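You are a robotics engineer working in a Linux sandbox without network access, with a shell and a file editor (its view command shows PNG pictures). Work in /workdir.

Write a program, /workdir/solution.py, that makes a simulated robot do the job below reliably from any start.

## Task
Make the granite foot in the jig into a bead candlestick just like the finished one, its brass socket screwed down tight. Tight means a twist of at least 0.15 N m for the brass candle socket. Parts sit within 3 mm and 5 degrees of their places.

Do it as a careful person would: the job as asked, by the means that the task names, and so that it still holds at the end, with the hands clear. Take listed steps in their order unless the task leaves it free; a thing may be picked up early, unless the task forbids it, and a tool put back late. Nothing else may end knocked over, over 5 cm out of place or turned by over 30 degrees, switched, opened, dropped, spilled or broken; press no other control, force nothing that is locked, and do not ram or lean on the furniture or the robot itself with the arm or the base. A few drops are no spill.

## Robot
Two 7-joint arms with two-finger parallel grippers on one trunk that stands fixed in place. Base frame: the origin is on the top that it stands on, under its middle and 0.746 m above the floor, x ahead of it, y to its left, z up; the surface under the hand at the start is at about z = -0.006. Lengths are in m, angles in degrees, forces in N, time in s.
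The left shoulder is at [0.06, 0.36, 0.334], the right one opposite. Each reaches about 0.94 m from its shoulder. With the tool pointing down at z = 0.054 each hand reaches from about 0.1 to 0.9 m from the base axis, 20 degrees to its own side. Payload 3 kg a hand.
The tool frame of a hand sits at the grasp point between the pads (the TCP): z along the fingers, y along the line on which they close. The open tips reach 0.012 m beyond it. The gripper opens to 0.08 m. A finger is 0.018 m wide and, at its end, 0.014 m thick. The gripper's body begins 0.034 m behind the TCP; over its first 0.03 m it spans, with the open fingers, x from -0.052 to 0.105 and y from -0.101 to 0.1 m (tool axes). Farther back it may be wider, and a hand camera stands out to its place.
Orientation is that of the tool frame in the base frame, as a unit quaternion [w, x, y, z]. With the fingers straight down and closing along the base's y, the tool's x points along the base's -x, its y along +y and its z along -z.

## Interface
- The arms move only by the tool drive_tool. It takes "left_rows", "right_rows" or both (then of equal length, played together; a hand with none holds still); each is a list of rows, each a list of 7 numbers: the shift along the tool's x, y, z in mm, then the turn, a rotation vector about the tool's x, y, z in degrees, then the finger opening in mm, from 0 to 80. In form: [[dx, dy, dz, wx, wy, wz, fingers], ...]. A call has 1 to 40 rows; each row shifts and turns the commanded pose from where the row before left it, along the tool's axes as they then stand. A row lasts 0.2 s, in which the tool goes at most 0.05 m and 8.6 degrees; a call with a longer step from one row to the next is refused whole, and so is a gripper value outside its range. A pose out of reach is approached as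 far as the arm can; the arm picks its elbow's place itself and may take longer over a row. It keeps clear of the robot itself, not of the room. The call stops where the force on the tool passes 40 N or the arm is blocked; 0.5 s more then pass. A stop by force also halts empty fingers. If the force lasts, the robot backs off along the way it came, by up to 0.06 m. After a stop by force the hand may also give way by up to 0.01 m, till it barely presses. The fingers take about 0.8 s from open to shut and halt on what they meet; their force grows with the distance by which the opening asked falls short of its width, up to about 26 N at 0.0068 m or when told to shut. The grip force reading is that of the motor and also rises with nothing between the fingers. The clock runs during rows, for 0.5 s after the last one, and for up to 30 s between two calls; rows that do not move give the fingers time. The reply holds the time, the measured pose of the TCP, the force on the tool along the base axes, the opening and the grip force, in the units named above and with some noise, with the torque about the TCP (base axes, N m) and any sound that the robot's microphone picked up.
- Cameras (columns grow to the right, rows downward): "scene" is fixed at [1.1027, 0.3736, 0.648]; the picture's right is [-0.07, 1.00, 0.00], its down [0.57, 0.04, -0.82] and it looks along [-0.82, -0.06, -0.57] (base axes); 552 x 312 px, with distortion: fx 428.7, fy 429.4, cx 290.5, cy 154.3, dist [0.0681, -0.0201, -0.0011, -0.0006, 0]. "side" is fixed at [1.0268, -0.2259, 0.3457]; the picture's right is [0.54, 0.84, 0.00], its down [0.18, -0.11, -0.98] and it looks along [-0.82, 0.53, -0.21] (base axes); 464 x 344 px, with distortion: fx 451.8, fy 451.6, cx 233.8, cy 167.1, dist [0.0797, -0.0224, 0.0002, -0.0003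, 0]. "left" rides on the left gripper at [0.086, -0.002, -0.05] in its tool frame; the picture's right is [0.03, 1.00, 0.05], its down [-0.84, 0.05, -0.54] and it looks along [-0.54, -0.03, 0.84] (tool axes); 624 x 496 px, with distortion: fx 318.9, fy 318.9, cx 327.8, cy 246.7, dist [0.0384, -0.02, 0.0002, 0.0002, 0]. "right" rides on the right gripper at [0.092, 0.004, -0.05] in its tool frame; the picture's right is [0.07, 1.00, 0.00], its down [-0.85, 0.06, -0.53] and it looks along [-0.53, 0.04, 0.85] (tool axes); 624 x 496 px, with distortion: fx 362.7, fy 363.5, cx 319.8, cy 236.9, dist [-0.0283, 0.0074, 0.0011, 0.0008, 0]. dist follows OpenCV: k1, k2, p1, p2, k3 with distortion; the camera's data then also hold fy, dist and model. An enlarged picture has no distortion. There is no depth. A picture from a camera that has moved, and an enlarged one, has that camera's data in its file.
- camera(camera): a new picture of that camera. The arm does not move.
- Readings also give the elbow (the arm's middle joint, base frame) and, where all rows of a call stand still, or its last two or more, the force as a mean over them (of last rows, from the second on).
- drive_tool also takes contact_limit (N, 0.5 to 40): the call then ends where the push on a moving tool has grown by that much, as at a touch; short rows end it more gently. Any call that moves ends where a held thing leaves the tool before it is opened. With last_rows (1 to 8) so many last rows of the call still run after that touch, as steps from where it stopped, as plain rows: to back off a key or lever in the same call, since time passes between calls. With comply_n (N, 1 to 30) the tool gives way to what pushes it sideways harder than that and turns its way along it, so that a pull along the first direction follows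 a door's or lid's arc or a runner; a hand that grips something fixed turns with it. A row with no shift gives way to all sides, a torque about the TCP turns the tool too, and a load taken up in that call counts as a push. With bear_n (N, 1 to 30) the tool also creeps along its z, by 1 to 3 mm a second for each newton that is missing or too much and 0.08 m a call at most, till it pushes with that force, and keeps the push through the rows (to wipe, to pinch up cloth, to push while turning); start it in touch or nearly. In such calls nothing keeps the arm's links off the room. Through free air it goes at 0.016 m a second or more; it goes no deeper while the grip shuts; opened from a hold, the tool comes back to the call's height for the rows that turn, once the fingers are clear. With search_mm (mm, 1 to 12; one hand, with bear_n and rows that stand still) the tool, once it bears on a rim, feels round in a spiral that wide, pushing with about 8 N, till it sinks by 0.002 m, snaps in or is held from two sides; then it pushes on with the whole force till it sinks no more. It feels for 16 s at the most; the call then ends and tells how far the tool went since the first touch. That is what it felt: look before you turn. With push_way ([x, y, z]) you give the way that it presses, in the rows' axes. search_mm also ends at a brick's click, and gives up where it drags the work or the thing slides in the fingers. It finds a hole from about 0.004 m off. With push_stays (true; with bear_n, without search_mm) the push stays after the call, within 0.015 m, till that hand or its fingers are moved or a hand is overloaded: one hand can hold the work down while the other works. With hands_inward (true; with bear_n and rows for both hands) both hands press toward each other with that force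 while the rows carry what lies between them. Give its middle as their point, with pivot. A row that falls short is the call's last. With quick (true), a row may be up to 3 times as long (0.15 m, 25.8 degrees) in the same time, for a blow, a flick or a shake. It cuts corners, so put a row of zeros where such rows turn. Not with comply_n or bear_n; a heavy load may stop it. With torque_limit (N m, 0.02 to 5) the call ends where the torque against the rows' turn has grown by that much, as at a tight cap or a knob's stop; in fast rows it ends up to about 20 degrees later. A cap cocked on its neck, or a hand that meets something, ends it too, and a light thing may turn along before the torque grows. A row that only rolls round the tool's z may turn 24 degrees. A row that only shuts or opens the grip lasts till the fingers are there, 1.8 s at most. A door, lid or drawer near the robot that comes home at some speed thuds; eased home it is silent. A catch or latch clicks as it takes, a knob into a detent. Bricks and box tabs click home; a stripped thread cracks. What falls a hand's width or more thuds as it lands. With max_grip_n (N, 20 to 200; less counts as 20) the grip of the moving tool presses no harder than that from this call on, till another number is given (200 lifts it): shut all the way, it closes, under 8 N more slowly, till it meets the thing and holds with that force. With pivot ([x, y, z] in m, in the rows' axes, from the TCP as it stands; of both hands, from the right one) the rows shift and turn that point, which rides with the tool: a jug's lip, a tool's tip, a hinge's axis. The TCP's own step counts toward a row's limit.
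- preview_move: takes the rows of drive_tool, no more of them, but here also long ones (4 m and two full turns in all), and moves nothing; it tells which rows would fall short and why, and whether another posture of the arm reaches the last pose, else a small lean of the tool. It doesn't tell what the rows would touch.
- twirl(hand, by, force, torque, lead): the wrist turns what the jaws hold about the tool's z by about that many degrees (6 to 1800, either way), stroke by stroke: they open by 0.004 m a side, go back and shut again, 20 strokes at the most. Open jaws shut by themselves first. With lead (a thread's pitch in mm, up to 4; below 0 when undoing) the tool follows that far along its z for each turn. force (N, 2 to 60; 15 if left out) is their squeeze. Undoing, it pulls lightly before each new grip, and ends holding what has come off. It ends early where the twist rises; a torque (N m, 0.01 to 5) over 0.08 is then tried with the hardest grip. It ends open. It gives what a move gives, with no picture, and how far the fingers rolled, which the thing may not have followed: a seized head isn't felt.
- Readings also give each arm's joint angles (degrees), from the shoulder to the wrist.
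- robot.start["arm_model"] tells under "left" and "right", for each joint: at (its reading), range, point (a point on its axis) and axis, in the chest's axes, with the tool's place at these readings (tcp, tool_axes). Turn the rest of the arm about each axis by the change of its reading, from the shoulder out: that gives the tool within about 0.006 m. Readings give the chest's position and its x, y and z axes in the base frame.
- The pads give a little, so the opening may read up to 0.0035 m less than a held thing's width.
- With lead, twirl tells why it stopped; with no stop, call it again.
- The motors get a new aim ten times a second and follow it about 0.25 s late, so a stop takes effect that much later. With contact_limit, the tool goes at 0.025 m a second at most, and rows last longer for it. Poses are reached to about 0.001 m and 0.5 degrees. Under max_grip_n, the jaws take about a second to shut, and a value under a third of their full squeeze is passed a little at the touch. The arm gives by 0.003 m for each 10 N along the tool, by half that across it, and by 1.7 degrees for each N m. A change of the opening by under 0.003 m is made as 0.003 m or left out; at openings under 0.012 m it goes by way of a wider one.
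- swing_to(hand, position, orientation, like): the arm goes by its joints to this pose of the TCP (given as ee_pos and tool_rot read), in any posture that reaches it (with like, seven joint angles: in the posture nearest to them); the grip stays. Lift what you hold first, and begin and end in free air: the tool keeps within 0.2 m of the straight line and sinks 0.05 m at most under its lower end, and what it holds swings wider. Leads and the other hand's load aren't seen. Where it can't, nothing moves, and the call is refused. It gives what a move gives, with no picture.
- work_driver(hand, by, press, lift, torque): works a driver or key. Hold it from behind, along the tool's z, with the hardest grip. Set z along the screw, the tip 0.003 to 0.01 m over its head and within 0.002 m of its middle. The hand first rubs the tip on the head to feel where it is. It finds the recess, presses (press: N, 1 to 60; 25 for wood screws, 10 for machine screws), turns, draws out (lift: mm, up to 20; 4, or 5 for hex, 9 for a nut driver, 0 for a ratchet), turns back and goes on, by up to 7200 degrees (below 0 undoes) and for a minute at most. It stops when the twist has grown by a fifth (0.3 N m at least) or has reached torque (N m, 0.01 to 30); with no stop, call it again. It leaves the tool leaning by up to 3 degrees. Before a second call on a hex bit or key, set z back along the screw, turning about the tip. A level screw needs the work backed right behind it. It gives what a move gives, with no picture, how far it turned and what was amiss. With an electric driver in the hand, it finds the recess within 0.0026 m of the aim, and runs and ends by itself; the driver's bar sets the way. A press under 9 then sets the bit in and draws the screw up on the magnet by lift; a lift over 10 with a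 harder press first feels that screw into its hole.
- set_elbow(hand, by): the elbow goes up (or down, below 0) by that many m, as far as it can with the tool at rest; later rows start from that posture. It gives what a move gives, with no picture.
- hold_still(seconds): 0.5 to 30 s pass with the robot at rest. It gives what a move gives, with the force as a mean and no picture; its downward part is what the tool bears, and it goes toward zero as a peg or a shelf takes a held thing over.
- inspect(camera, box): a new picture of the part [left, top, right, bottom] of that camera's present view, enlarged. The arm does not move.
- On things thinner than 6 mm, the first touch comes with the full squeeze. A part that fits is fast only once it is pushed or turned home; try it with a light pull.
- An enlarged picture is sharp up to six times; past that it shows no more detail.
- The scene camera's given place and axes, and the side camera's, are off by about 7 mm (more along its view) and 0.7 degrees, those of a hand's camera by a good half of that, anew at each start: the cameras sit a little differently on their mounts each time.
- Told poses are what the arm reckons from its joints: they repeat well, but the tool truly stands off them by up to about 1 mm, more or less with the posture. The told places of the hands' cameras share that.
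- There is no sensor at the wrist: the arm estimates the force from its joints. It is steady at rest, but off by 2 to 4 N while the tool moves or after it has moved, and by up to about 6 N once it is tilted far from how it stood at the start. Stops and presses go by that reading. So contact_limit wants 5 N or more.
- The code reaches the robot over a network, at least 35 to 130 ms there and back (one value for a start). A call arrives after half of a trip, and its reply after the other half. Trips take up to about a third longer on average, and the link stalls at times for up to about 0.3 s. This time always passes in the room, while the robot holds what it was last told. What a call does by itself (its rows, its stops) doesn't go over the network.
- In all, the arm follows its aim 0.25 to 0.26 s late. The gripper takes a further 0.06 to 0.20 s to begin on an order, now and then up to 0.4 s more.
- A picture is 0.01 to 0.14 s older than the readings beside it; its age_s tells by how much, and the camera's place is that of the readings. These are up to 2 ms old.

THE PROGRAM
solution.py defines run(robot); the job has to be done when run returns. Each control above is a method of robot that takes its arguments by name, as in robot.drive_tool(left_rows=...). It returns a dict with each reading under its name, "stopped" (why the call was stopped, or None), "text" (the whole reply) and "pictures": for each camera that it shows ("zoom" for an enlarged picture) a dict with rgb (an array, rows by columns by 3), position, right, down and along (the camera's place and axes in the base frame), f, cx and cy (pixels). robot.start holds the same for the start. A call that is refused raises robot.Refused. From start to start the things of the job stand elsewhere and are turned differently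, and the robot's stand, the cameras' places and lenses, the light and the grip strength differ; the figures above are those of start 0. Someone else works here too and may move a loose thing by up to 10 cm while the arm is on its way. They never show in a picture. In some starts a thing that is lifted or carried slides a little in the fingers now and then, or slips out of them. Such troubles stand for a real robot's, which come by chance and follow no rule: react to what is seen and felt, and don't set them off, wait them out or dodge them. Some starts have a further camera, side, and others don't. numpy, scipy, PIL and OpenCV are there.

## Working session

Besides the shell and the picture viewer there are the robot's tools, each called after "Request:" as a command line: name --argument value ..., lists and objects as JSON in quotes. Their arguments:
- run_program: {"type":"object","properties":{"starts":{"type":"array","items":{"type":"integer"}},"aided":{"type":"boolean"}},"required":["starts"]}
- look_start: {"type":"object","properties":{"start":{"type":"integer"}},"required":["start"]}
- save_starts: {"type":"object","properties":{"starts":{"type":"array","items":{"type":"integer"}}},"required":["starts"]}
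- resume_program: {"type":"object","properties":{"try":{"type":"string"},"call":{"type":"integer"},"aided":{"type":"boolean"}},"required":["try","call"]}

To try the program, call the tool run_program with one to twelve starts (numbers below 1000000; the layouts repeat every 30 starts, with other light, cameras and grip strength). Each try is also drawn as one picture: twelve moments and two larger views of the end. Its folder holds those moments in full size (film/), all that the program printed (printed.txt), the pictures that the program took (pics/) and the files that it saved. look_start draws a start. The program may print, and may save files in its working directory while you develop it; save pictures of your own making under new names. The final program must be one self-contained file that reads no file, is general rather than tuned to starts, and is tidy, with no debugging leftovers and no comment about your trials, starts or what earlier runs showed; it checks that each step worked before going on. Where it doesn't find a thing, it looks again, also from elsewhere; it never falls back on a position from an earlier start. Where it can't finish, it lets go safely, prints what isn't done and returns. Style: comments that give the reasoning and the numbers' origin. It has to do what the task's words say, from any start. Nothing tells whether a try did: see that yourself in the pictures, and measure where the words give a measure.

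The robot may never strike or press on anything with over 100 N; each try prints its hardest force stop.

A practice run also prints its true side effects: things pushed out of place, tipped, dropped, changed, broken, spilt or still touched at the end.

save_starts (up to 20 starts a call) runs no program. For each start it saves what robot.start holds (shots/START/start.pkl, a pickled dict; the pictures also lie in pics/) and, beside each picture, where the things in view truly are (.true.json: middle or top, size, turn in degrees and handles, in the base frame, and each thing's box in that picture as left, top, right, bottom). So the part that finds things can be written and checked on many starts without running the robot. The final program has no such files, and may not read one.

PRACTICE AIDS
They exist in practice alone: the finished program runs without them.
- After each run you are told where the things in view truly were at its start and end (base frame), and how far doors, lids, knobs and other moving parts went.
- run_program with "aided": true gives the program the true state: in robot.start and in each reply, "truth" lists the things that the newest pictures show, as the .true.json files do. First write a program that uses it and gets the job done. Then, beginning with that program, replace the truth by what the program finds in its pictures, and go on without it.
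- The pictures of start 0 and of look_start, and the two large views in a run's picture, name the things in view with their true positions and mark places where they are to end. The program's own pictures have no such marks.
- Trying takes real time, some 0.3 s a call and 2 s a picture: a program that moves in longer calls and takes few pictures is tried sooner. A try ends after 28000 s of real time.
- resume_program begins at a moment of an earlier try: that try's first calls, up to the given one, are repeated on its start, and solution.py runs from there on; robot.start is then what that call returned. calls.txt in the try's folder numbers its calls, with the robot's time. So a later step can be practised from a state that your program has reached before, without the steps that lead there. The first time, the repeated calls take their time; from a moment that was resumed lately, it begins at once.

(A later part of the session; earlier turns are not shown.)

```bash
cd /workdir && ls && wc -l src/*.py && cat build.sh && cat src/00_head.py src/10_arm.py
```

```text
build.sh
dev
pics
runs
shots
solution.py
src
start0
view
    72 src/00_head.py
   309 src/10_arm.py
   192 src/20_vision.py
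   222 src/30_shapes.py
   155 src/35_find.py
   290 src/40_rig.py
   315 src/50_bench.py
   405 src/60_job.py
  1960 total
#!/bin/bash
cd /workdir
if [ -z "$1" ]; then cat src/*.py > solution.py; else cat src/*.py dev/debug.py dev/$1.py > solution.py; fi
python -c "import solution" && (python -m pyflakes solution.py 2>/dev/null | head -20; wc -l solution.py)
"""Build a bead candlestick like the finished sample and screw its socket down."""

import contextlib
import heapq
import itertools
from dataclasses import dataclass, replace
from functools import cache, partial

import cv2
import numpy as np
from scipy import ndimage
from scipy.optimize import least_squares
from scipy.spatial import Delaunay
from scipy.spatial.transform import Rotation

MM = 0.001
UP = np.array([0.0, 0.0, 1.0])
HANDS = ("left", "right")


class Setback(Exception):
    """A step did not work; the message says what was seen or felt."""


class Slipped(Exception):
    """The part in the hand has left the fingers."""


def unit(v):
    v = np.asarray(v, float)
    return v / (np.linalg.norm(v, axis=-1, keepdims=True) + 1e-12)


def apart(a, b):
    """Distance seen from above."""
    return np.linalg.norm(np.asarray(a)[..., :2] - np.asarray(b)[..., :2], axis=-1)


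def at_height(point, z):
    return np.array([point[0], point[1], z], float)


def heading(yaw):
    return np.array([np.cos(np.radians(yaw)), np.sin(np.radians(yaw)), 0.0])


def turn(axis, degrees):
    """Rotation matrix about an axis."""
    return Rotation.from_rotvec(unit(axis) * np.radians(degrees)).as_matrix()


def angle_between(a, b):
    return np.degrees(np.arccos(np.clip(unit(a) @ unit(b), -1, 1)))


def frame_about(axis):
    """Some right-handed frame whose third column is the axis."""
    axis = unit(axis)
    first = unit(np.cross([0, 1, 0] if abs(axis[2]) > 0.7 else UP, axis))
    return np.column_stack([first, np.cross(axis, first), axis])


def grid_points(*ranges):
    return np.stack(np.meshgrid(*ranges, indexing="ij"), -1).reshape(-1, len(ranges))


def tool_rotation(yaw, tilt):
    """Fingers down, turned by yaw about the vertical, then tilted about their
    closing line. A positive tilt lifts the camera; at 33 degrees it looks straight down."""
    return turn(UP, yaw) @ np.diag([-1.0, 1.0, -1.0]) @ turn([0, 1, 0], tilt)




# ---------------------------------------------------------------------------
# The arms: kinematics, clearance and free ways
# ---------------------------------------------------------------------------
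# The robot's own moves ignore the room, so the program works out postures and ways itself.

SHOULDER = {"left": np.array([0.06, 0.36, 0.334]), "right": np.array([0.06, -0.36, 0.334])}
# The axes in arm_model are those of a Franka Panda. These are its modified Denavit-Hartenberg
# rows (a, d, alpha), ending at the TCP, and the way from readings to its angles.
LINKS = [(0, 0, 0), (0, 0, -90), (0, 0.316, 90), (0.0825, 0, 90),
         (-0.0825, 0.384, -90), (0, 0, 90), (0.088, 0.207, 90)]
JOINT_SIGN = {"left": np.array([-1, 1, -1, -1, -1, -1, -1]), "right": np.array([1, 1, 1, -1, 1, -1, 1])}
JOINT_ZERO = np.array([0, 0, 0, 0, 0, 180, 180])
JOINT_LOW = np.array([-164, -99, -164, 6, -164, -33, -209])
JOINT_HIGH = np.array([164, 99, 164, 174, 164, 179, 119])


def link_frames(hand, joints):
    """The seven links' 4 x 4 frames for each posture; the last is the tool's."""
    angles = np.radians(np.atleast_2d(joints) * JOINT_SIGN[hand] + JOINT_ZERO)
    frame, frames = np.eye(4), []
    frame[:3, 3] = SHOULDER[hand]
    for (a, d, alpha), angle in zip(LINKS, angles.T):
        ca, sa, c, s = np.cos(np.radians(alpha)), np.sin(np.radians(alpha)), np.cos(angle), np.sin(angle)
        step = np.tile([[0, 0, 0, a], [0, 0, -sa, -sa * d], [0, 0, ca, ca * d], [0, 0, 0, 1]], (len(c), 1, 1))
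        step[:, :3, 0] = np.column_stack([c, s * ca, s * sa])
        step[:, :3, 1] = np.column_stack([-s, c * ca, c * sa])
        frame = frame @ step
        frames.append(frame)
    return np.stack(frames, 1)


def joint_room(joints):
    """Degrees left to the nearest end of a joint's range."""
    return np.minimum(joints - JOINT_LOW, JOINT_HIGH - joints).min(-1)


def postures_for(hand, position, rotation):
    """The postures that reach a pose, in closed form, for every third degree of the last joint."""
    q7 = np.radians(np.arange(JOINT_LOW[6], JOINT_HIGH[6], 3.0) * JOINT_SIGN[hand][6] + 180)[:, None]
    x6 = rotation[:, 0] * np.cos(q7) - rotation[:, 1] * np.sin(q7)
    y6 = -rotation[:, 2]
    wrist = position + 0.207 * y6 - 0.088 * x6 - SHOULDER[hand]
    upper, fore = np.hypot(0.316, 0.0825), np.hypot(0.384, 0.0825)

    def dot(a, b):
        return (a * b).sum(1, keepdims=True)

    found = []
    with np.errstate(invalid="ignore"):
        # The distance from shoulder to wrist sets the elbow's angle ...
        q4 = (np.arccos((upper ** 2 + fore ** 2 - dot(wrist, wrist)) / (2 * upper * fore))
              + np.arctan2(0.316, 0.0825) + np.arctan2(0.384, 0.0825) - 2 * np.pi)
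        across = 0.0825 * np.cos(q4) + 0.316 * np.sin(q4) - 0.0825
        along = 0.316 * np.cos(q4) - 0.0825 * np.sin(q4) + 0.384
        a, b = dot(wrist, x6), dot(wrist, y6)
        # ... and the forearm and the shoulder each have two ways to fit that triangle.
        for bend, flip in itertools.product((1, -1), repeat=2):
            q6 = (np.arctan2(a, b) + bend * np.arccos(along / np.hypot(a, b)) + 0.5) % (2 * np.pi) - 0.5
            z5, x5 = x6 * np.sin(q6) + y6 * np.cos(q6), x6 * np.cos(q6) - y6 * np.sin(q6)
            x4 = (wrist - along * z5) / across
            q5 = np.arctan2(-dot(x5, np.cross(x4, z5)), dot(x5, x4))
            x3, z3 = x4 * np.cos(q4) - z5 * np.sin(q4), x4 * np.sin(q4) + z5 * np.cos(q4)
            q1, q2 = np.arctan2(flip * z3[:, 1:2], flip * z3[:, :1]), flip * np.arccos(z3[:, 2:])
            z2 = np.hstack([-np.sin(q1), np.cos(q1), 0 * q1])
            q3 = np.arctan2(dot(x3, z2), dot(x3, np.cross(z2, z3)))
            found.append(np.hstack([q1, q2, q3, q4, q5, q6, q7]))
        joints = (np.degrees(np.concatenate(found)) - JOINT_ZERO) * JOINT_SIGN[hand]
        return joints[joint_room(joints) > 3]


def jacobians(frames):
    """Tool motion per joint motion; a radian counts like a quarter of a metre."""
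    axes, origins = frames[..., :3, 2], frames[..., :3, 3]
    return np.concatenate([np.cross(axes, origins[:, -1:] - origins), 0.25 * axes], 2).transpose(0, 2, 1)


def follow(hand, joints, poses):
    """Postures (start, pose, joint) when rows lead each start through the poses, and which starts
    get through. Rows move the joints as little as they can, so the same is done here."""
    joints, track = np.atleast_2d(joints), []
    through = np.ones(len(joints), bool)
    for position, rotation in poses:
        before = joints
        for _ in range(3):
            frames = link_frames(hand, joints)
            twist = Rotation.from_matrix(rotation @ frames[:, 6, :3, :3].transpose(0, 2, 1)).as_rotvec()
            miss = np.hstack([position - frames[:, 6, :3, 3], 0.25 * twist])[..., None]
            slopes = jacobians(frames)
            back = slopes.transpose(0, 2, 1)
            change = back @ np.linalg.solve(slopes @ back + 1e-5 * np.eye(6), miss)
            joints = joints + JOINT_SIGN[hand] * np.degrees(change[..., 0])
        through &= (np.abs(miss).max((1, 2)) < MM) & (np.abs(joints - before).max(1) < 30) & (joint_room(joints) > 2)
        track.append(joints)
    return np.stack(track, 1), through


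def ball_row(first, last, radius, count):
    return [(*point, radius) for point in np.linspace(first, last, count)]


# Balls (x, y, z, radius) that wrap links 1 to 6 in their own frames. The left arm mirrors the right.
LINK_BALLS = {"right": [np.array(balls) for balls in (
    [(0, -0.075, 0, 0.06), (0, -0.03, 0, 0.06), (0, -0.03, -0.07, 0.06)],
    [(0, 0, 0.075, 0.06), (0, -0.06, 0.035, 0.06), (0, -0.12, 0, 0.06), (0, -0.17, 0, 0.06)],
    [(0, 0, -0.1, 0.06), (0.02, 0.01, -0.05, 0.055), (0.08, 0.06, 0, 0.055), (0.08, 0.02, 0, 0.055)],
    [(0, 0, 0.06, 0.055), (0, 0, 0.02, 0.055), (-0.06, 0.05, 0.01, 0.055), (-0.08, 0.095, 0, 0.06)],
    [(0, 0, -0.22, 0.06), (0, 0.05, -0.18, 0.05), *ball_row((0, 0.08, -0.14), (0, 0.095, -0.05), 0.033, 4),
     (0, 0.07, 0, 0.06)],
    [(0, 0, 0.025, 0.056), (0.04, 0.01, 0.02, 0.054), (0.085, -0.01, 0, 0.052), (0.085, 0.04, 0, 0.054)])]}
LINK_BALLS["left"] = [balls * ([1, 1, -1, 1] if i % 2 else [1, -1, 1, 1])
                      for i, balls in enumerate(LINK_BALLS["right"])]


def hand_balls(opening):
    """Balls that wrap the hand in the tool frame. The edges that come nearest the work get small ones."""
    balls = ball_row((0, 0, -0.115), (0, 0, -0.15), 0.05, 2)                        # flange
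    balls += ball_row((0, -0.062, -0.122), (0, 0.062, -0.122), 0.03, 2)             # its buttons
    balls += ball_row((0.03, 0, -0.1), (0.08, 0, -0.083), 0.007, 7) + [(0.1, 0, -0.071, 0.024)]     # camera
    balls += [(-0.036, 0, -0.065, 0.018)]                                           # box on the other side
    for z in (-0.05, -0.08):
        balls += ball_row((-0.048, -0.016, z), (-0.048, 0.016, z), 0.006, 4)
        balls += ball_row((0, -0.083, z - 0.004), (0, 0.083, z - 0.004), 0.021, 9)  # body
    for side in (-1, 1):
        balls += ball_row((side * 0.0135, -0.096, -0.0395), (side * 0.0135, 0.096, -0.0395), 0.006, 17)
        y = side * opening / 2
        balls += ball_row((0, y + side * 0.007, -0.002), (0, y + side * 0.016, -0.028), 0.0105, 4)
        balls += ball_row((-0.003, y + side * 0.007, 0.005), (0.003, y + side * 0.007, 0.005), 0.008, 2)
    return np.array(balls)


def carried(frames, balls):
    """Balls given in a moving frame, placed for each of its poses."""
    centres = balls[:, :3] @ frames[:, :3, :3].transpose(0, 2, 1) + frames[:, None, :3, 3]
    return np.dstack([centres, np.broadcast_to(balls[:, 3], centres.shape[:2])])


def pose_frames(poses):
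    frames = np.tile(np.eye(4), (len(poses), 1, 1))
    frames[:, :3, 3], frames[:, :3, :3] = zip(*poses)
    return frames


@dataclass
class Block:
    """An upright obstacle: a rectangle grown by a radius, between two heights."""
    middle: np.ndarray
    top: float
    radius: float = 0.0
    half: tuple = (0.0, 0.0)
    yaw: float = 0.0
    bottom: float = -1.0

    def corners(self):
        ways = np.array([heading(yaw) for yaw in range(15, 360, 30)])
        ring = (np.sign(ways) * [*self.half, 0] + ways * self.radius) @ turn(UP, self.yaw).T
        return np.vstack([ring + at_height(self.middle, z) for z in (max(self.bottom, -0.005), self.top)])

    def gap(self, balls):
        plan = np.abs((balls[..., :2] - self.middle[:2]) @ turn(UP, self.yaw)[:2, :2]) - self.half
        side = np.linalg.norm(np.maximum(plan, 0), axis=-1) + np.minimum(plan.max(-1), 0) - self.radius
        above = np.maximum(balls[..., 2] - self.top, self.bottom - balls[..., 2])
        outside = np.hypot(np.maximum(side, 0), np.maximum(above, 0))
        return outside + np.minimum(np.maximum(side, above), 0) - balls[..., 3]


# The trunk, measured in pictures: the mast's drum and bracket, each arm's pedestal and column ...
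TRUNK_BLOCKS = [Block(np.zeros(2), 0.045, 0.056), Block(np.zeros(2), 0.09, 0.04),
                Block(np.array([-0.017, 0]), 0.122, 0.028, (0.066, 0), bottom=0.075)]
for _shoulder in SHOULDER.values():
    TRUNK_BLOCKS += [Block(_shoulder - [0.04, 0, 0], 0.05, 0.075, (0.04, 0.015)),
                     Block(_shoulder - [0.025, 0, 0], 0.11, 0.062, (0.025, 0)), Block(_shoulder, 0.3, 0.058)]
# ... and the mast's pole, which leans back, with the head on top.
TRUNK_BALLS = np.array(ball_row((-0.003, 0, 0.12), (-0.11, 0, 0.73), 0.023, 28) + [(-0.1, 0, 0.88, 0.17)])
BASE_PLATES = [Block(shoulder - [0.032, 0, 0], 0.004, half=(0.13, 0.105)) for shoulder in SHOULDER.values()]
OWN_GAP = 0.012         # swings that come nearer than about this to the robot itself may be refused
ELBOW_DOUBT = 0.012     # a swing ends some degrees from the posture asked for, so links get extra room


def ball_gap(balls, others):
    """Least gap between two sets of balls, per pose."""
    a, b = balls[..., :3], others[..., :3]
    squares = (a * a).sum(-1)[..., None] + (b * b).sum(-1)[..., None, :] - 2 * a @ np.swapaxes(b, -1, -2)
    return (np.sqrt(np.abs(squares)) - balls[..., 3:] - others[..., None, :, 3]).min((-1, -2))


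@dataclass
class Surroundings:
    """What one arm has to keep clear of."""
    hand: str
    tool: np.ndarray        # balls round the hand and what it holds
    blocks: list            # things on the table
    balls: np.ndarray       # the mast's pole, the other arm and unknown things
    table: float
    seen_middle: np.ndarray
    seen_radius: float

    UNSEEN_HEIGHT = 0.27    # beyond the surveyed patch stand things as tall as a leaflet stand
    LOOSE_HEIGHT = 0.042    # loose things may be anywhere, so swings pass over all of them

    def _gap(self, balls, doubt=0.0, own_gap=OWN_GAP):
        inside = self.seen_radius - np.linalg.norm(balls[..., :2] - self.seen_middle[:2], axis=-1)
        gaps = np.maximum(inside, balls[..., 2] - self.UNSEEN_HEIGHT) - balls[..., 3]
        for blocks, extra in ((self.blocks, doubt), (TRUNK_BLOCKS, own_gap)):
            for block in blocks:
                near = balls[..., 2] - balls[..., 3] < block.top + 0.06
                if near.any():
                    gaps[near] = np.minimum(gaps[near], block.gap(balls[near]) - extra)
        return np.minimum(np.minimum(gaps.min(1), ball_gap(balls, self.balls) - own_gap), 0.045)

    def hand_gap(self, poses, own_gap=MM):
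        """Clearance of the hand alone. The table is left out: the fingers work just over it."""
        return self._gap(carried(pose_frames(poses), self.tool), own_gap=own_gap).min()

    def link_gap(self, joints):
        """Clearance of the links, and of hand and wrist from their own shoulder."""
        frames = link_frames(self.hand, joints)
        links = [carried(frames[:, i], balls) for i, balls in enumerate(LINK_BALLS[self.hand])]
        hand = carried(frames[:, 6], self.tool[self.tool[:, 3] > 0.01])
        moving = np.hstack(links[2:])
        own = np.minimum(ball_gap(np.hstack([links[4][:, 2:], links[5], hand]), np.hstack(links[:2])) - OWN_GAP,
                         ball_gap(hand[:, 4:], links[4][:, :4]) + 0.01)
        return np.min([self._gap(moving, ELBOW_DOUBT), own,
                       (moving[..., 2] - moving[..., 3]).min(1) - self.table - self.LOOSE_HEIGHT], 0)

    def gap(self, joints):
        """Clearance of the whole arm on its way."""
        hand = carried(link_frames(self.hand, joints)[:, 6], self.tool)
        lowest = (hand[..., 2] - hand[..., 3]).min(1)
        return np.min([self.link_gap(joints), self._gap(hand), lowest - self.table - self.LOOSE_HEIGHT], 0)


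JOINT_WEIGHT = np.array([1, 1, 1, 1, 0.7, 0.7, 0.4])   # roughly how far each joint throws the hand
ALIKE = 20              # postures nearer than this are much the same
DRAWN_IN = (-72, 0, 150, 0, 102)    # joints 2 to 6 with the hand 0.17 m from the shoulder's axis
TRAVEL_GAP = 0.025


def joint_distance(a, b):
    return np.linalg.norm((a - b) * JOINT_WEIGHT, axis=-1)


def ordinary_postures(rng, count):
    """Random ones with the elbow up and the fingers about down. Swings to odd postures often go astray."""
    joints = rng.uniform([-150, -60, -25, 70, -40, -40, -180], [150, 30, 25, 160, 40, 40, 90], (count, 7))
    joints[:, 5] += 170 - joints[:, 1] - joints[:, 3]
    return joints[joint_room(joints) > 12]


def find_way(room, start, goal, shunned, rng):
    """Postures joined by free straight lines in joint space (RRT-Connect, then shortcuts)."""
    ends = np.array([start, goal])
    end_gaps = room.gap(ends)

    def free_part(first, last):
        line = np.linspace(first, last, int(joint_distance(first, last) / 3) + 2)
        # Near an end that is tight itself, the way only has to be about as clear as that end.
        away = joint_distance(line[:, None], ends)
        needed = np.minimum((end_gaps - 2 * MM + 0.4 * MM * np.maximum(away - 10, 0)).min(1), TRAVEL_GAP)
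        for posture in shunned:
            needed[joint_distance(line, posture) < min(ALIKE, 0.7 * joint_distance(ends, posture).min())] = np.inf
        for at in range(1, len(line), 24):
            blocked = np.flatnonzero(room.gap(line[at:at + 24]) < needed[at:at + 24])
            if len(blocked):
                return line[max(at + blocked[0] - 2, 0)], False
        return last, True

    def grow(tree, target):
        branch = min(tree, key=lambda way: joint_distance(way[-1], target))
        reached, arrived = free_part(branch[-1], target)
        tree.append(branch + [reached])
        return reached, arrived

    trees = [[[start]], [[goal]]]
    joined = grow(trees[0], goal)[1]
    for attempt in range(300):
        if joined:
            break
        side = attempt % 2
        targets, node = ordinary_postures(rng, 24), trees[side][rng.integers(len(trees[side]))][-1]
        if attempt % 3 == 1:        # some joints change, from a posture that is already reached
            targets = node + (targets - node) * rng.random(targets.shape) * (rng.random(targets.shape) < 0.6)
        elif attempt % 3 == 2:      # the arm is drawn in, as it has to be to pass the mast
            targets[:, :6] = [node[0], *DRAWN_IN]
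        reached, _ = grow(trees[side], targets[room.gap(targets).argmax()])
        joined = grow(trees[1 - side], reached)[1]
    if not joined:
        raise Setback(f"there is no free way for the {room.hand} arm")
    way = trees[0][-1] + trees[1][-1][-2::-1]
    for _ in range(3):
        points = [point for a, b in zip(way, way[1:]) for point in np.linspace(a, b, 3, endpoint=False)] + way[-1:]
        way = [points.pop()]
        while points:
            index = next((i for i in range(len(points) - 1) if free_part(way[-1], points[i])[1]), len(points) - 1)
            way.append(points[index])
            del points[index:]
    return way[::-1]


def short_legs(hand, way):
    """The ends of a way's legs, halved where they bow or dip much: there swing_to would pick a way of its own."""
    for first, last in zip(way, way[1:]):
        path = link_frames(hand, np.linspace(first, last, 9))[:, 6, :3, 3]
        if (np.abs(last - first).max() > 100 or path[:, 2].min() < path[[0, -1], 2].min() - 0.02
                or np.linalg.norm(path - np.linspace(path[0], path[-1], 9), axis=1).max() > 0.1):
            yield from short_legs(hand, [first, (first + last) / 2, last])
        else:
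            yield last
```

```bash
cd /workdir && cat src/40_rig.py src/50_bench.py
```

```text
# ---------------------------------------------------------------------------
# Driving the robot
# ---------------------------------------------------------------------------

OPEN = 0.08
GRIP_N = 20             # the lightest grip there is; it holds every part
TOUCH_N = 7             # just over the error of the force reading on a moving arm
RESTING = np.array([-110, -20, 0, 125, 0, 75, -45.0])   # hand high up, behind its own side
LOOK_DOWN = 33          # the tool's tilt at which its camera looks straight down

# Edges of one finger pad that its camera sees, as (x, y beyond the pad's face, z) in mm.
PAD_EDGES = MM * np.array([
    [(8.7, 9.3, -4.4), (8.7, 9.3, 7.0)], [(8.7, 0.8, -5.4), (8.7, 8.3, -5.4)], [(8.7, -0.2, -4.9), (8.7, -0.2, 0.6)],
    [(8.2, -0.2, -5.4), (3.3, -0.2, -5.4)], [(-8.2, -0.2, -5.4), (-3.3, -0.2, -5.4)],
    [(-8.7, 0.3, -5.4), (-8.7, 6.8, -5.4)], [(7.3, 0.8, 11.0), (7.3, 8.3, 11.0)], [(8.2, -0.2, 1.1), (3.3, -0.2, 1.1)],
    [(8.2, -0.2, 5.7), (3.3, -0.2, 5.7)], [(-8.7, -0.2, -4.9), (-8.7, -0.2, 0.6)]])


def cover_fingers(view, position, rotation, width):
    pad = grid_points([-9.2, 9.2], [-0.7, 14.5], [-6, 11.3])
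    shank = np.vstack([grid_points([-9.2, 9.2], [9, 16], [-5]), grid_points([-11, 11], [6, 28], [-34])])
    for corners, side in itertools.product((pad, shank), (-1, 1)):
        view.cover(position + (corners * MM + [0, width / 2, 0]) * [1, side, 1] @ rotation.T)


@dataclass
class Option:
    """One way to do a step: the arm gets to the first pose and goes on through the others by rows.
    Where that pose is too hemmed in for a swing, the hand comes down to it from a height above."""
    room: Surroundings
    poses: list
    cost: float = 0.0
    detail: object = None
    above: float = 0.0
    joints: np.ndarray = None   # where the swing ends

    @property
    def hand(self):
        return self.room.hand

    def whole_way(self):
        position, rotation = self.poses[0]
        return line(position + self.above * UP, position, rotation)[:-1] * (self.above > 0) + self.poses


def line(first, last, rotation):
    """Poses along a straight way, near enough together for the clearance checks."""
    count = int(np.linalg.norm(last - first) / 0.02) + 2
    return [(position, rotation) for position in np.linspace(first, last, count)]


def strain(hand, joints):
    """Cost of postures near a joint's end, near a singularity or twisted out of the usual."""
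    near_end = np.maximum(1 - np.minimum(joints - JOINT_LOW, JOINT_HIGH - joints) / 20, 0)
    weakest = np.linalg.svd(jacobians(link_frames(hand, joints)), compute_uv=False)[:, -1]
    return (4 * (near_end ** 2).sum(1) + 4 * np.maximum(1 - weakest / 0.07, 0) ** 2
            + (np.abs(joints[:, 2]) + 0.5 * np.abs(joints[:, 4])) / 120 + (joints[:, 2] / 75) ** 2)


def tightness(gap):
    return 4 * np.maximum(1 - gap / 0.015, 0) ** 2


class Rig:
    """The robot with its newest readings, its cameras' corrections and safe moves."""

    def __init__(self, robot):
        self.robot = robot
        self.reading = robot.start
        self.opening = {hand: OPEN for hand in HANDS}
        self.mount_error = {hand: np.zeros(6) for hand in HANDS}
        self.rng = np.random.default_rng(0)
        self.mounted = {}       # each hand's camera in its tool frame
        for hand in HANDS:
            position, rotation = self.pose(hand)
            view = self.mounted[hand] = View(robot.camera(camera=hand)["pictures"][hand])
            view.eye, view.axes = (view.eye - position) @ rotation, view.axes @ rotation

    def pose(self, hand):
        w, x, y, z = self.reading[f"{hand}_tool_rot"]
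        return np.array(self.reading[f"{hand}_ee_pos"], float), Rotation.from_quat([x, y, z, w]).as_matrix()

    def joints(self, hand):
        return np.array(self.reading[f"{hand}_joint angles"], float)

    def width(self, hand):
        return self.reading[f"{hand}_width"]

    def holds(self, hand):
        return self.width(hand) > 0.008 and self.reading[f"{hand}_gripper_force"] > GRIP_N / 4

    def call(self, control, **arguments):
        """Run a control that moves the robot. Returns why it was stopped, or None."""
        holding = [hand for hand in HANDS if self.holds(hand)]
        try:
            self.reading = getattr(self.robot, control)(**arguments)
        except self.robot.Refused as refusal:
            raise Setback(f"{control} was refused: {refusal}") from None
        if any(self.opening[hand] == 0 and not self.holds(hand) for hand in holding):
            raise Slipped
        return self.reading["stopped"]

    # Straight moves

    def rows(self, hand, poses, speed):
        rows = []
        position, rotation = self.pose(hand)
        for goal, goal_rotation in poses:
            twist = Rotation.from_matrix(rotation.T @ goal_rotation).as_rotvec(degrees=True)
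            count = int(max(np.linalg.norm(goal - position) / (0.2 * speed), np.linalg.norm(twist) / 8)) + 1
            for _ in range(count):
                rows.append([*(goal - position) @ rotation / count / MM, *twist / count, self.opening[hand] / MM])
                rotation = rotation @ Rotation.from_rotvec(twist / count, degrees=True).as_matrix()
            position = goal
        return {f"{hand}_rows": np.array(rows).tolist()}

    def can_follow(self, room, poses):
        """Whether rows get through these poses from the posture that the arm really has now."""
        track, _ = follow(room.hand, self.joints(room.hand), poses)
        return (room.link_gap(track[0]).min() > 2 * MM - ELBOW_DOUBT
                and "fall short" not in self.robot.preview_move(**self.rows(room.hand, poses, 1.0))["text"])

    def move(self, hand, position, rotation, speed=0.05):
        """A straight move through free air."""
        if stopped := self.call("drive_tool", **self.rows(hand, [(position, rotation)], speed)):
            raise Setback(f"the {hand} hand was stopped: {stopped}")
        if np.linalg.norm(self.pose(hand)[0] - position) > 4 * MM:
            raise Setback(f"the {hand} hand fell short of its aim")

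    def feel(self, hand, position, rotation, force=TOUCH_N):
        """A slow straight move that ends at a touch. Returns the distance that was left."""
        self.call("drive_tool", contact_limit=force, **self.rows(hand, [(position, rotation)], 0.025))
        return np.linalg.norm(self.pose(hand)[0] - position)

    def roll_to(self, hand, position, rotation):
        """Roll about the fingers' own direction, for which rows may be three times as long."""
        now, turned = self.pose(hand)
        roll = Rotation.from_matrix(turned.T @ rotation).as_rotvec(degrees=True)[2]
        count = int(abs(roll) / 23) + 1
        self.call("drive_tool", **{f"{hand}_rows": [[0, 0, 0, 0, 0, roll / count, self.opening[hand] / MM]] * count})
        self.move(hand, position, rotation)

    def fingers(self, hand, opening):
        self.opening[hand] = min(opening, OPEN)
        self.call("drive_tool", max_grip_n=GRIP_N, **{f"{hand}_rows": [[0] * 6 + [float(self.opening[hand] / MM)]] * 2})

    # Swings

    def weigh(self, option, afresh):
        """Check an option in ever dearer stages. Each yields it with its cost so far; the last with its posture."""
        yield option
        hand, room, (position, rotation) = option.hand, option.room, option.poses[0]
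        heights = (0, 0.04, 0.08, 0.12, 0.16) if len(option.poses) > 1 else (0,)
        if room.hand_gap(option.poses) < 2 * MM:
            return
        for above in heights:
            if room.hand_gap([(position + above * UP, rotation)], OWN_GAP) > 0.012:
                break
        else:
            return
        poses = replace(option, above=above).whole_way()
        gap = room.hand_gap(poses)
        if gap < 2 * MM:
            return
        yield (option := replace(option, above=above, cost=option.cost + tightness(gap) + 5 * above))

        joints = postures_for(hand, *poses[0])
        if not len(joints):
            return
        costs = option.cost + strain(hand, joints) + (0 if afresh else joint_distance(joints, self.joints(hand)) / 150)
        yield replace(option, cost=costs.min())

        order = np.argsort(costs)[::2]
        order = order[room.link_gap(joints[order]) > 2 * MM][:12]
        if not len(order):
            return
        track, through = follow(hand, joints[order], poses)
        gaps = room.link_gap(track.reshape(-1, 7)).reshape(len(order), -1).min(1)
        costs = costs[order] + tightness(gaps) + np.maximum(strain(hand, track[:, -1]) - strain(hand, track[:, 0]), 0)
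        costs[~through | (gaps < 2 * MM)] = np.inf
        if np.isfinite(costs.min()):
            yield replace(option, cost=costs.min(), joints=joints[order[costs.argmin()]])

    def workable(self, options, afresh=False):
        """The options that the arm can follow without touching anything, best first, with their postures.
        The way from the present posture counts too, unless the options are weighed afresh for later.
        A stage only adds cost, so an option's next stage can wait till it is the cheapest."""
        stages = heapq.merge(*(self.weigh(option, afresh) for option in options), key=lambda option: option.cost)
        return (option for option in stages if option.joints is not None)

    def travel(self, room, goal):
        """Swing along a free way. A leg that is refused or ends in another posture is shunned from then on."""
        hand, shunned = room.hand, []
        while len(shunned) < 4 and all(joint_distance(posture, goal) > 1 for posture in shunned):
            way = find_way(room, self.joints(hand), goal, shunned, self.rng)
            missed = next((posture for posture in short_legs(hand, way) if not self.swing(hand, posture)), None)
            if missed is None:
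                return
            shunned.append(missed)
        raise Setback(f"the {hand} arm would not swing there")

    def swing(self, hand, joints):
        """Returns whether the arm got to this posture."""
        tool = link_frames(hand, joints)[0, 6]
        quaternion = np.roll(Rotation.from_matrix(tool[:3, :3]).as_quat(), 1)
        try:
            stopped = self.call("swing_to", hand=hand, position=tool[:3, 3].tolist(),
                                orientation=quaternion.tolist(), like=joints.tolist())
        except Setback:
            return False
        if stopped:
            raise Setback(f"the {hand} arm was stopped on its way: {stopped}")
        return joint_distance(self.joints(hand), joints) < ALIKE

    # Pictures

    def enlarged(self, hand, low, high):
        """Only enlarged pictures are used: they are sharper and truer in colour than plain ones."""
        box = [int(value) for value in (*low, *high)]
        view = View(self.robot.inspect(camera=hand, box=box)["pictures"]["zoom"], self.mount_error[hand])
        cover_fingers(view, *self.pose(hand), self.width(hand))
        return view

    def close_up(self, hand, point, reach):
        """An enlarged picture of what lies within reach of a point."""
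        position, rotation = self.pose(hand)
        camera, point = self.mounted[hand], (point - position) @ rotation
        corners = camera.project(point + reach * np.vstack([camera.axes, -camera.axes]))
        share = np.clip((np.ptp(corners, axis=0) / camera.size).max(), 1 / 6, 0.9)      # sharp up to six times
        low = np.clip(camera.project(point) - share * camera.size / 2, 0, (1 - share) * camera.size)
        return self.enlarged(hand, low, low + share * camera.size)

    def quarters(self, hand):
        """The whole field of view as four overlapping enlargements."""
        size = self.mounted[hand].size
        return [self.enlarged(hand, corner * size, (corner + 0.56) * size)
                for corner in np.array(list(itertools.product((0, 0.44), repeat=2)))]

    def viewpoint(self, hand, target, distance, yaw, tilt):
        """The pose with this yaw and tilt whose camera has the target in the middle of its picture."""
        camera, rotation = self.mounted[hand], tool_rotation(yaw, tilt)
        return target - rotation @ (camera.eye + distance * camera.axes[2]), rotation

    def calibrate(self, hand, before, after):
        """The told pose of a hand camera is off by more than a bead's bore forgives.

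        The finger pads, at known places close by, show how it is shifted. How it is tilted
        shows far off: before and after are pictures from one place with the hand turned round."""
        edges = {}
        for opening in (0.024, 0.05, OPEN):
            self.fingers(hand, opening)
            position, rotation = self.pose(hand)
            for side in (-1, 1):
                lines = position + (PAD_EDGES + [0, self.width(hand) / 2, 0]) * [1, side, 1] @ rotation.T
                edges[self.close_up(hand, lines[1].mean(0), 0.018)] = (
                    np.linspace(lines[:, 0], lines[:, 1], 8).reshape(-1, 3),
                    np.tile(unit(lines[:, 1] - lines[:, 0]), (8, 1)))

        def fit_pads(first):
            def place(x, points, view):
                shift, rotation = (first + x)[:3], Rotation.from_rotvec((first + x)[3:]).as_matrix()
                return view.eye + ((points - view.eye) @ view.axes.T - shift) @ rotation @ view.axes

            x, found = fit_edges(edges, lambda x, view: edges[view], place,
                                 [4 * MM] * 3 + [1e-8, 1e-8, 0.01], narrowing(0.6 * MM, 0.06 * MM))
            return first + x, found

        shifts = grid_points(*[np.arange(-7, 7.1, step) * MM for step in (0.5, 0.5, 1.4)])
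        scores = sum(agreement(view, view.project(points - (shifts @ view.axes)[:, None]),
                               outline_in(view, points, tangents)[1], 3.0).mean(1)
                     for view, (points, tangents) in edges.items())
        error, found = max((fit_pads(np.r_[shift, 0, 0, 0]) for shift in shifts[np.argsort(-scores)[:12:3]]),
                           key=lambda fit: fit[1])
        marks = [(pair, common_features(*pair)) for pair in itertools.product(before, after)]
        if found < SEEN or sum(pixels.shape[1] for _, pixels in marks) < 20:
            raise Setback(f"the {hand} camera shows too little to be checked")

        def tilted(tilt):
            """The error with this tilt, taken about the pads so that they stay where they are seen."""
            return error + np.r_[np.cross([*tilt, 0], self.mounted[hand].axes @ self.mounted[hand].eye), tilt, 0]

        def mismatch(tilt):
            for view in before + after:
                view.correct(tilted(tilt))
            return np.vstack([a.on_level(pixels[0], 0) - b.on_level(pixels[1], 0) for (a, b), pixels in marks]).ravel()

        tilt = least_squares(mismatch, [0, 0], loss="soft_l1", f_scale=0.3 * MM, gtol=None).x
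        self.mount_error[hand] = fit_pads(tilted(tilt))[0]


# ---------------------------------------------------------------------------
# The bench: what stands where, and looking to find out
< truncated lines 295-349 >
...     return Block(body.middle, top, body.radius, bottom=bottom)
        yaw = np.degrees(np.arctan2(body.axis[1], body.axis[0]))
        return Block(body.middle, top, 0.004, (body.height / 2 - 0.003, body.radius - 0.004), yaw, bottom)

    def blocks(self, without=None):
        if self.seen_radius < 0:
            return []
        parts = [self.block_round(body) for name, body in self.loose.items() if name != without]
        return self.candlestick_blocks() + [self.plate()] + parts

    def room(self, hand, tool=None, without=None, clutter=NO_BALLS, other_joints=RESTING):
        """The surroundings of one arm; as a rule the other one rests meanwhile."""
        frames = link_frames(other(hand), other_joints)
        links = LINK_BALLS[other(hand)] + [np.array([(0, 0, -0.07, 0.125)])]
        balls = np.vstack([TRUNK_BALLS, clutter, *(carried(frames[:, i], link)[0] for i, link in enumerate(links))])
        return Surroundings(hand, hand_balls(OPEN) if tool is None else tool, self.blocks(without),
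                            balls, self.table, self.middle, self.seen_radius)

    def travel(self, hand, joints):
        tool = np.vstack([hand_balls(self.rig.width(hand)), ANY_PART if self.rig.holds(hand) else NO_BALLS])
        self.rig.travel(self.room(hand, tool, other_joints=self.rig.joints(other(hand))), joints)

    def rest(self, hand):
        if np.abs(self.rig.joints(hand) - RESTING).max() > 15:
            self.travel(hand, RESTING)

    def go(self, options, purpose):
        """Get to the first pose of the best option that turns out to be reachable."""
        self.leave()
        reason, failed = "no posture is clear", []
        untried = (option for option in self.rig.workable(options)
                   if all(joint_distance(option.joints, joints) > ALIKE for joints in failed))
        for option in itertools.islice(untried, 8):
            try:
                self.rest(other(option.hand))
                self.travel(option.hand, option.joints)
                if len(option.poses) == 1 or self.rig.can_follow(option.room, option.whole_way()[1:]):
                    break
                reason = "the arm would not get through"
            except Setback as setback:
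                reason = setback
            failed.append(option.joints)
        else:
            raise Setback(f"could not get into place to {purpose}: {reason}")
        self.hand, (position, rotation) = option.hand, option.poses[0]
        self.way_out = [position, position + option.above * UP]
        if option.above and self.rig.feel(option.hand, position, rotation) > 3 * MM:
            raise Setback(f"the hand touched something on its way to {purpose}")
        return option

    def leave(self):
        """Back up the way the hand came, till it is free to swing."""
        while self.way_out:
            (position, rotation), goal = self.rig.pose(self.hand), self.way_out.pop(0)
            try:
                if goal[2] > position[2] + 2 * MM:
                    self.rig.move(self.hand, goal, rotation, speed=0.035)
            except Slipped:     # that ends a move early
                self.way_out.insert(0, goal)
                raise

    # Looking

    def look_down(self, point, height, hands=HANDS, yaws=range(0, 360, 30), leeway=(0, 0.08, 0.16, 0.3)):
        """Put a camera over a point, or as near as it gets. Returns the hand and its yaw."""
        rooms = [self.room(hand) for hand in hands]
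        for away in leeway:
            places = [at_height(point + away * heading(way), 0) for way in range(0, 360 if away else 1, 60)]
            options = [Option(room, [self.rig.viewpoint(room.hand, place, height, yaw, LOOK_DOWN)],
                              self.sight_cost(point, place + height * UP), yaw)
                       for room in rooms for place in places for yaw in yaws]
            with contextlib.suppress(Setback):
                option = self.go(options, "look down")
                return option.hand, option.detail
        raise Setback("no camera gets over the place to be looked at")

    def from_two_sides(self, point, distance, slope=45, yaws=range(0, 360, 15)):
        """Aim a camera down this slope at a point from one side, then from another. Yields the hand each time.
        A little chance in the choice makes a second try look from elsewhere."""
        for _ in range(2):
            options = []
            for room, yaw, further in itertools.product(map(self.room, HANDS), yaws, (0, 0.08, 0.18)):
                pose = self.rig.viewpoint(room.hand, point, distance + further, yaw, LOOK_DOWN - 90 + slope)
                options.append(Option(room, [pose], 12 * further + self.sight_cost(point, pose[0]) + self.rig.rng.random(), yaw))
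            option = self.go(options, "look from the side")
            yield option.hand
            yaws = [option.detail + side * more for side in (-1, 1) for more in range(60, 136, 15)]

    def sight_cost(self, point, eye):
        """High where the trunk or the sample stands in the line of sight."""
        line = np.array(ball_row(point + 0.06 * unit(eye - point), eye, 0.025, 15))
        blocks = TRUNK_BLOCKS + [block for block in self.candlestick_blocks() if apart(block.middle, point) > 0.03]
        return 10 * (min(ball_gap(line, TRUNK_BALLS), *(block.gap(line).min() for block in blocks)) < 0)

    def lookouts(self):
        """Places to look down from, nearest to the work first; together they show all that is in reach."""
        places = [*grid_points([0.2, 0.55], np.arange(-0.7, 0.71, 0.35), [0]),
                  *grid_points([-0.1], [-0.65, -0.18, 0.18, 0.65], [0])]
        return sorted(places, key=lambda place: apart(place, self.middle))

    # The first survey

    def check_cameras(self):
        """Calibrate both hand cameras over the work. Returns the pictures taken for it."""
        for hand in HANDS:
            position, rotation = self.rig.pose(hand)
            self.rig.move(hand, at_height(position, max(position[2], 0.33)), rotation)
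        views = []
        for hand in sorted(HANDS, key=lambda hand: -apart(SHOULDER[hand], self.middle)):
            for share in (0, 0.3, 0.6, 1):      # failing that, ever nearer to where this arm works at ease
                point = self.middle + share * (SHOULDER[hand] * [1, 0.5, 0] + [0.35, 0, 0] - self.middle)
                with contextlib.suppress(Setback):
                    _, yaw = self.look_down(point, SURVEY_HEIGHT, [hand], leeway=[0])
                    before = self.rig.quarters(hand)
                    self.look_down(point, SURVEY_HEIGHT, [hand], range(yaw + 120, yaw + 241, 30), leeway=[0])
                    after = self.rig.quarters(hand)
                    self.rig.calibrate(hand, before, after)
                    views += before + after
                    break
            else:
                raise Setback(f"the {hand} camera could not be checked")
        return views

    def find_candlesticks(self, views):
        """Find the bare foot and the finished candlestick; both stand on speckled slabs."""
        tried = []
        for lookout in self.lookouts():
            for place in granite_places(views):
                known = [body.middle for body in (self.post, self.sample) if body]
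                if (len(known) < 2 and all(apart(place, p) > 0.08 for p in known)
                        and sum(apart(place, p) < 0.04 for p in tried) < 2):
                    tried.append(place)
                    with contextlib.suppress(Setback):
                        self.examine(place)
            if self.post and self.sample:
                self.middle, self.seen_radius = self.post.middle, WORK_RADIUS
                return
            views = self.rig.quarters(self.look_down(lookout, SURVEY_HEIGHT)[0])
        raise Setback("did not find " + ("the finished candlestick" if self.post else "the foot in its jig"))

    def examine(self, place):
        """See whether a slab carries a bare rod, or a pan and a socket. The sample may be stouter or slimmer."""
        base, top = at_height(place, PLATE_HEIGHT + SLAB_HEIGHT), at_height(place, PAN_LEVEL + 0.014)
        low, high = zip(*[[self.rig.close_up(hand, point, 0.055) for point in (base, top)]
                          for hand in self.from_two_sides((base + top) / 2, 0.4)])
        crowns = [Body("sample", CROWN.stretched(factor), top, UP, 1.0) for factor in (0.91, 1, 1.1)]
        crown, finished = locate(high, crowns, 2 * MM, shifts_within(2 * MM, 0.028, 0.022), 8, grow=0.05)
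        post, bare = locate_post(low, high, base, 0.026)
        if bare > max(finished, SEEN):
            self.post = post
        elif finished > SEEN:
            self.sample = crown

    def measure_foot(self):
        """From close by, the heights of collar and rod tip give the parts' scale and the table's height."""
        base, tip = self.post.at(0), self.post.at(1)
        low, high, wide = zip(*[[self.rig.close_up(hand, *aim) for aim in ((base, 0.025), (tip, 0.025), (base, 0.09))]
                                for hand in self.from_two_sides(self.post.middle, 0.24)])
        post, found = locate_post(low, high, base, 0.008)
        if found < SEEN:
            raise Setback("the rod and its collar are not seen clearly")
        self.post, self.scale = post, post.scale
        self.table = post.at(0)[2] - (SLAB_HEIGHT + PLATE_HEIGHT) * post.scale
        squares = (at_height(post.middle, self.plate().top), PLATE_HALF), (post.at(0), SLAB_HALF)
        self.jig_yaw = max(range(0, 90, 2), key=lambda yaw: sum(
            support(wide, lambda view: square_outline(middle, half * post.scale, yaw), np.zeros((1, 3)), 3 * MM)[0]
            for middle, half in squares))

    def read_candlestick(self, crown, level):
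        """From low down, so that the pan does not hide the top bead."""
        middle = at_height(crown.middle, level + 0.09)
        views = [self.rig.close_up(hand, middle, 0.075) for hand in self.from_two_sides(middle, 0.28, slope=27)]
        return read_beads(views, crown, level)

    # Loose parts

    def level_at(self, point):
        """Height of what a loose part lies on: the table or, if it rolled there, the jig's plate."""
        plate = self.plate()
        return plate.top if plate.gap(np.array([*at_height(point, self.table), 0])) < 0 else self.table

    def scan(self, hand, wanted, needed):
        """Look from above for the wanted part, and keep track of the others.
        Returns whether the needed share of its outline was found, and the pictures."""
        views, seen = self.rig.quarters(hand), False
        for view, block in itertools.product(views, self.candlestick_blocks() + TRUNK_BLOCKS):
            view.cover(block.corners())
        for name in SHAPES:
            known = self.loose.get(name)
            below = known and apart(known.middle, views[0].eye) < 0.25
            if name != wanted and (known and not below or name in [body.name for body in self.stack]):
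                continue
            roughs = self.candidates(views, name)
            if below and name != wanted and any(apart(rough.middle, known.middle) < 0.01 for rough in roughs):
                body, found = known, SURE
            else:
                body, found = self.best_confirmed(hand, [known] * bool(below) + roughs[:5 if name == wanted else 2])
            if found >= (needed if name == wanted else SURE):
                self.loose[name], seen = body, seen or name == wanted
                for view in views:      # so that it is not taken for another part as well
                    view.cover(body.outline(view)[0])
        return seen, views

    def best_confirmed(self, hand, roughs):
        best = None, 0.0
        for rough in roughs:
            best = max(best, self.confirm(hand, rough), key=lambda fit: fit[1])
            if best[1] > SURE + 0.05:
                break
        return best

    def candidates(self, views, name):
        """Rough poses that a part may have in pictures from above, likeliest first."""
        rated = []
        for view in views:
            for pixel in likely_pixels(view, name, self.scale):
                level = self.level_at(view.on_level(pixel, self.table + 0.015))
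                guesses = list(resting_poses(name, self.scale, view, pixel, level, 20))
                score, body = next(matches([view], guesses, 1.5 * MM, shifts_within(1.5 * MM, 0.009)))
                rated.append((score * colour_match([view], body), body.middle, body))
        return [body for score, _, body in well_apart(rated, 0.02) if score > 0.12]

    def confirm(self, hand, rough):
        """A part's exact pose from a close-up, and the share of its outline found; none if the colour is wrong."""
        view = self.rig.close_up(hand, rough.middle, max(rough.radius, rough.height / 2) + 0.016)
        guesses = resting_poses(rough.name, self.scale, view, view.project(rough.middle), self.level_at(rough.middle), 10)
        body, found = locate([view], list(guesses), MM, shifts_within(MM, 0.012), 8, shift=(5, 5, 0), lean=3, grow=0.005)
        in_sight = view.shows(body.outline(view)[0]).mean()
        return body, found * min(in_sight / 0.8, 1) * (colour_match([view], body) > 0.35)

    def find(self, name):
        """Look for a part from straight above where it was last seen, then all round the work.
        A doubtful match will do only when a whole round has shown no clear one."""
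        places = [None] * (name in self.loose) + [self.middle] + self.lookouts()
        for needed, place in itertools.product((SURE, SEEN), places):
            with contextlib.suppress(Setback):
                if place is None or self.scan(self.look_down(place, SURVEY_HEIGHT)[0], name, needed)[0]:
                    seen, views = self.scan(self.look_down(self.loose[name].middle, 0.41)[0], name, needed)
                    if seen or place is not None:
                        body = self.loose[name]
                        self.seen_radius = max(self.seen_radius, apart(body.middle, self.middle) + 0.2)
                        self.note_clutter(views, body.middle)
                        return body
        raise Setback(f"did not find the {name} part")

    def note_clutter(self, views, middle):
        """Whatever near a part is darker than shade, or greener than wood as the sample's sign is,
        may be in the hand's way."""
        cells = at_height(middle, self.table + 0.015) + shifts_within(0.01, 0.18)
        odd = np.zeros(len(cells), bool)
        for view in views:
            for block in self.blocks() + BASE_PLATES:
                view.cover(replace(block, radius=block.radius + 0.008).corners())
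            shown = view.shows(cells)
            red, green, blue = view.colours(cells[shown]).T + 5
            odd[shown] |= (red < 0.85 * green) | (red + green + blue < 0.35 * np.percentile(view.rgb.sum(2), 25))
        self.clutter = np.column_stack([cells[odd] + 0.012 * UP, np.full(odd.sum(), 0.01)])
```

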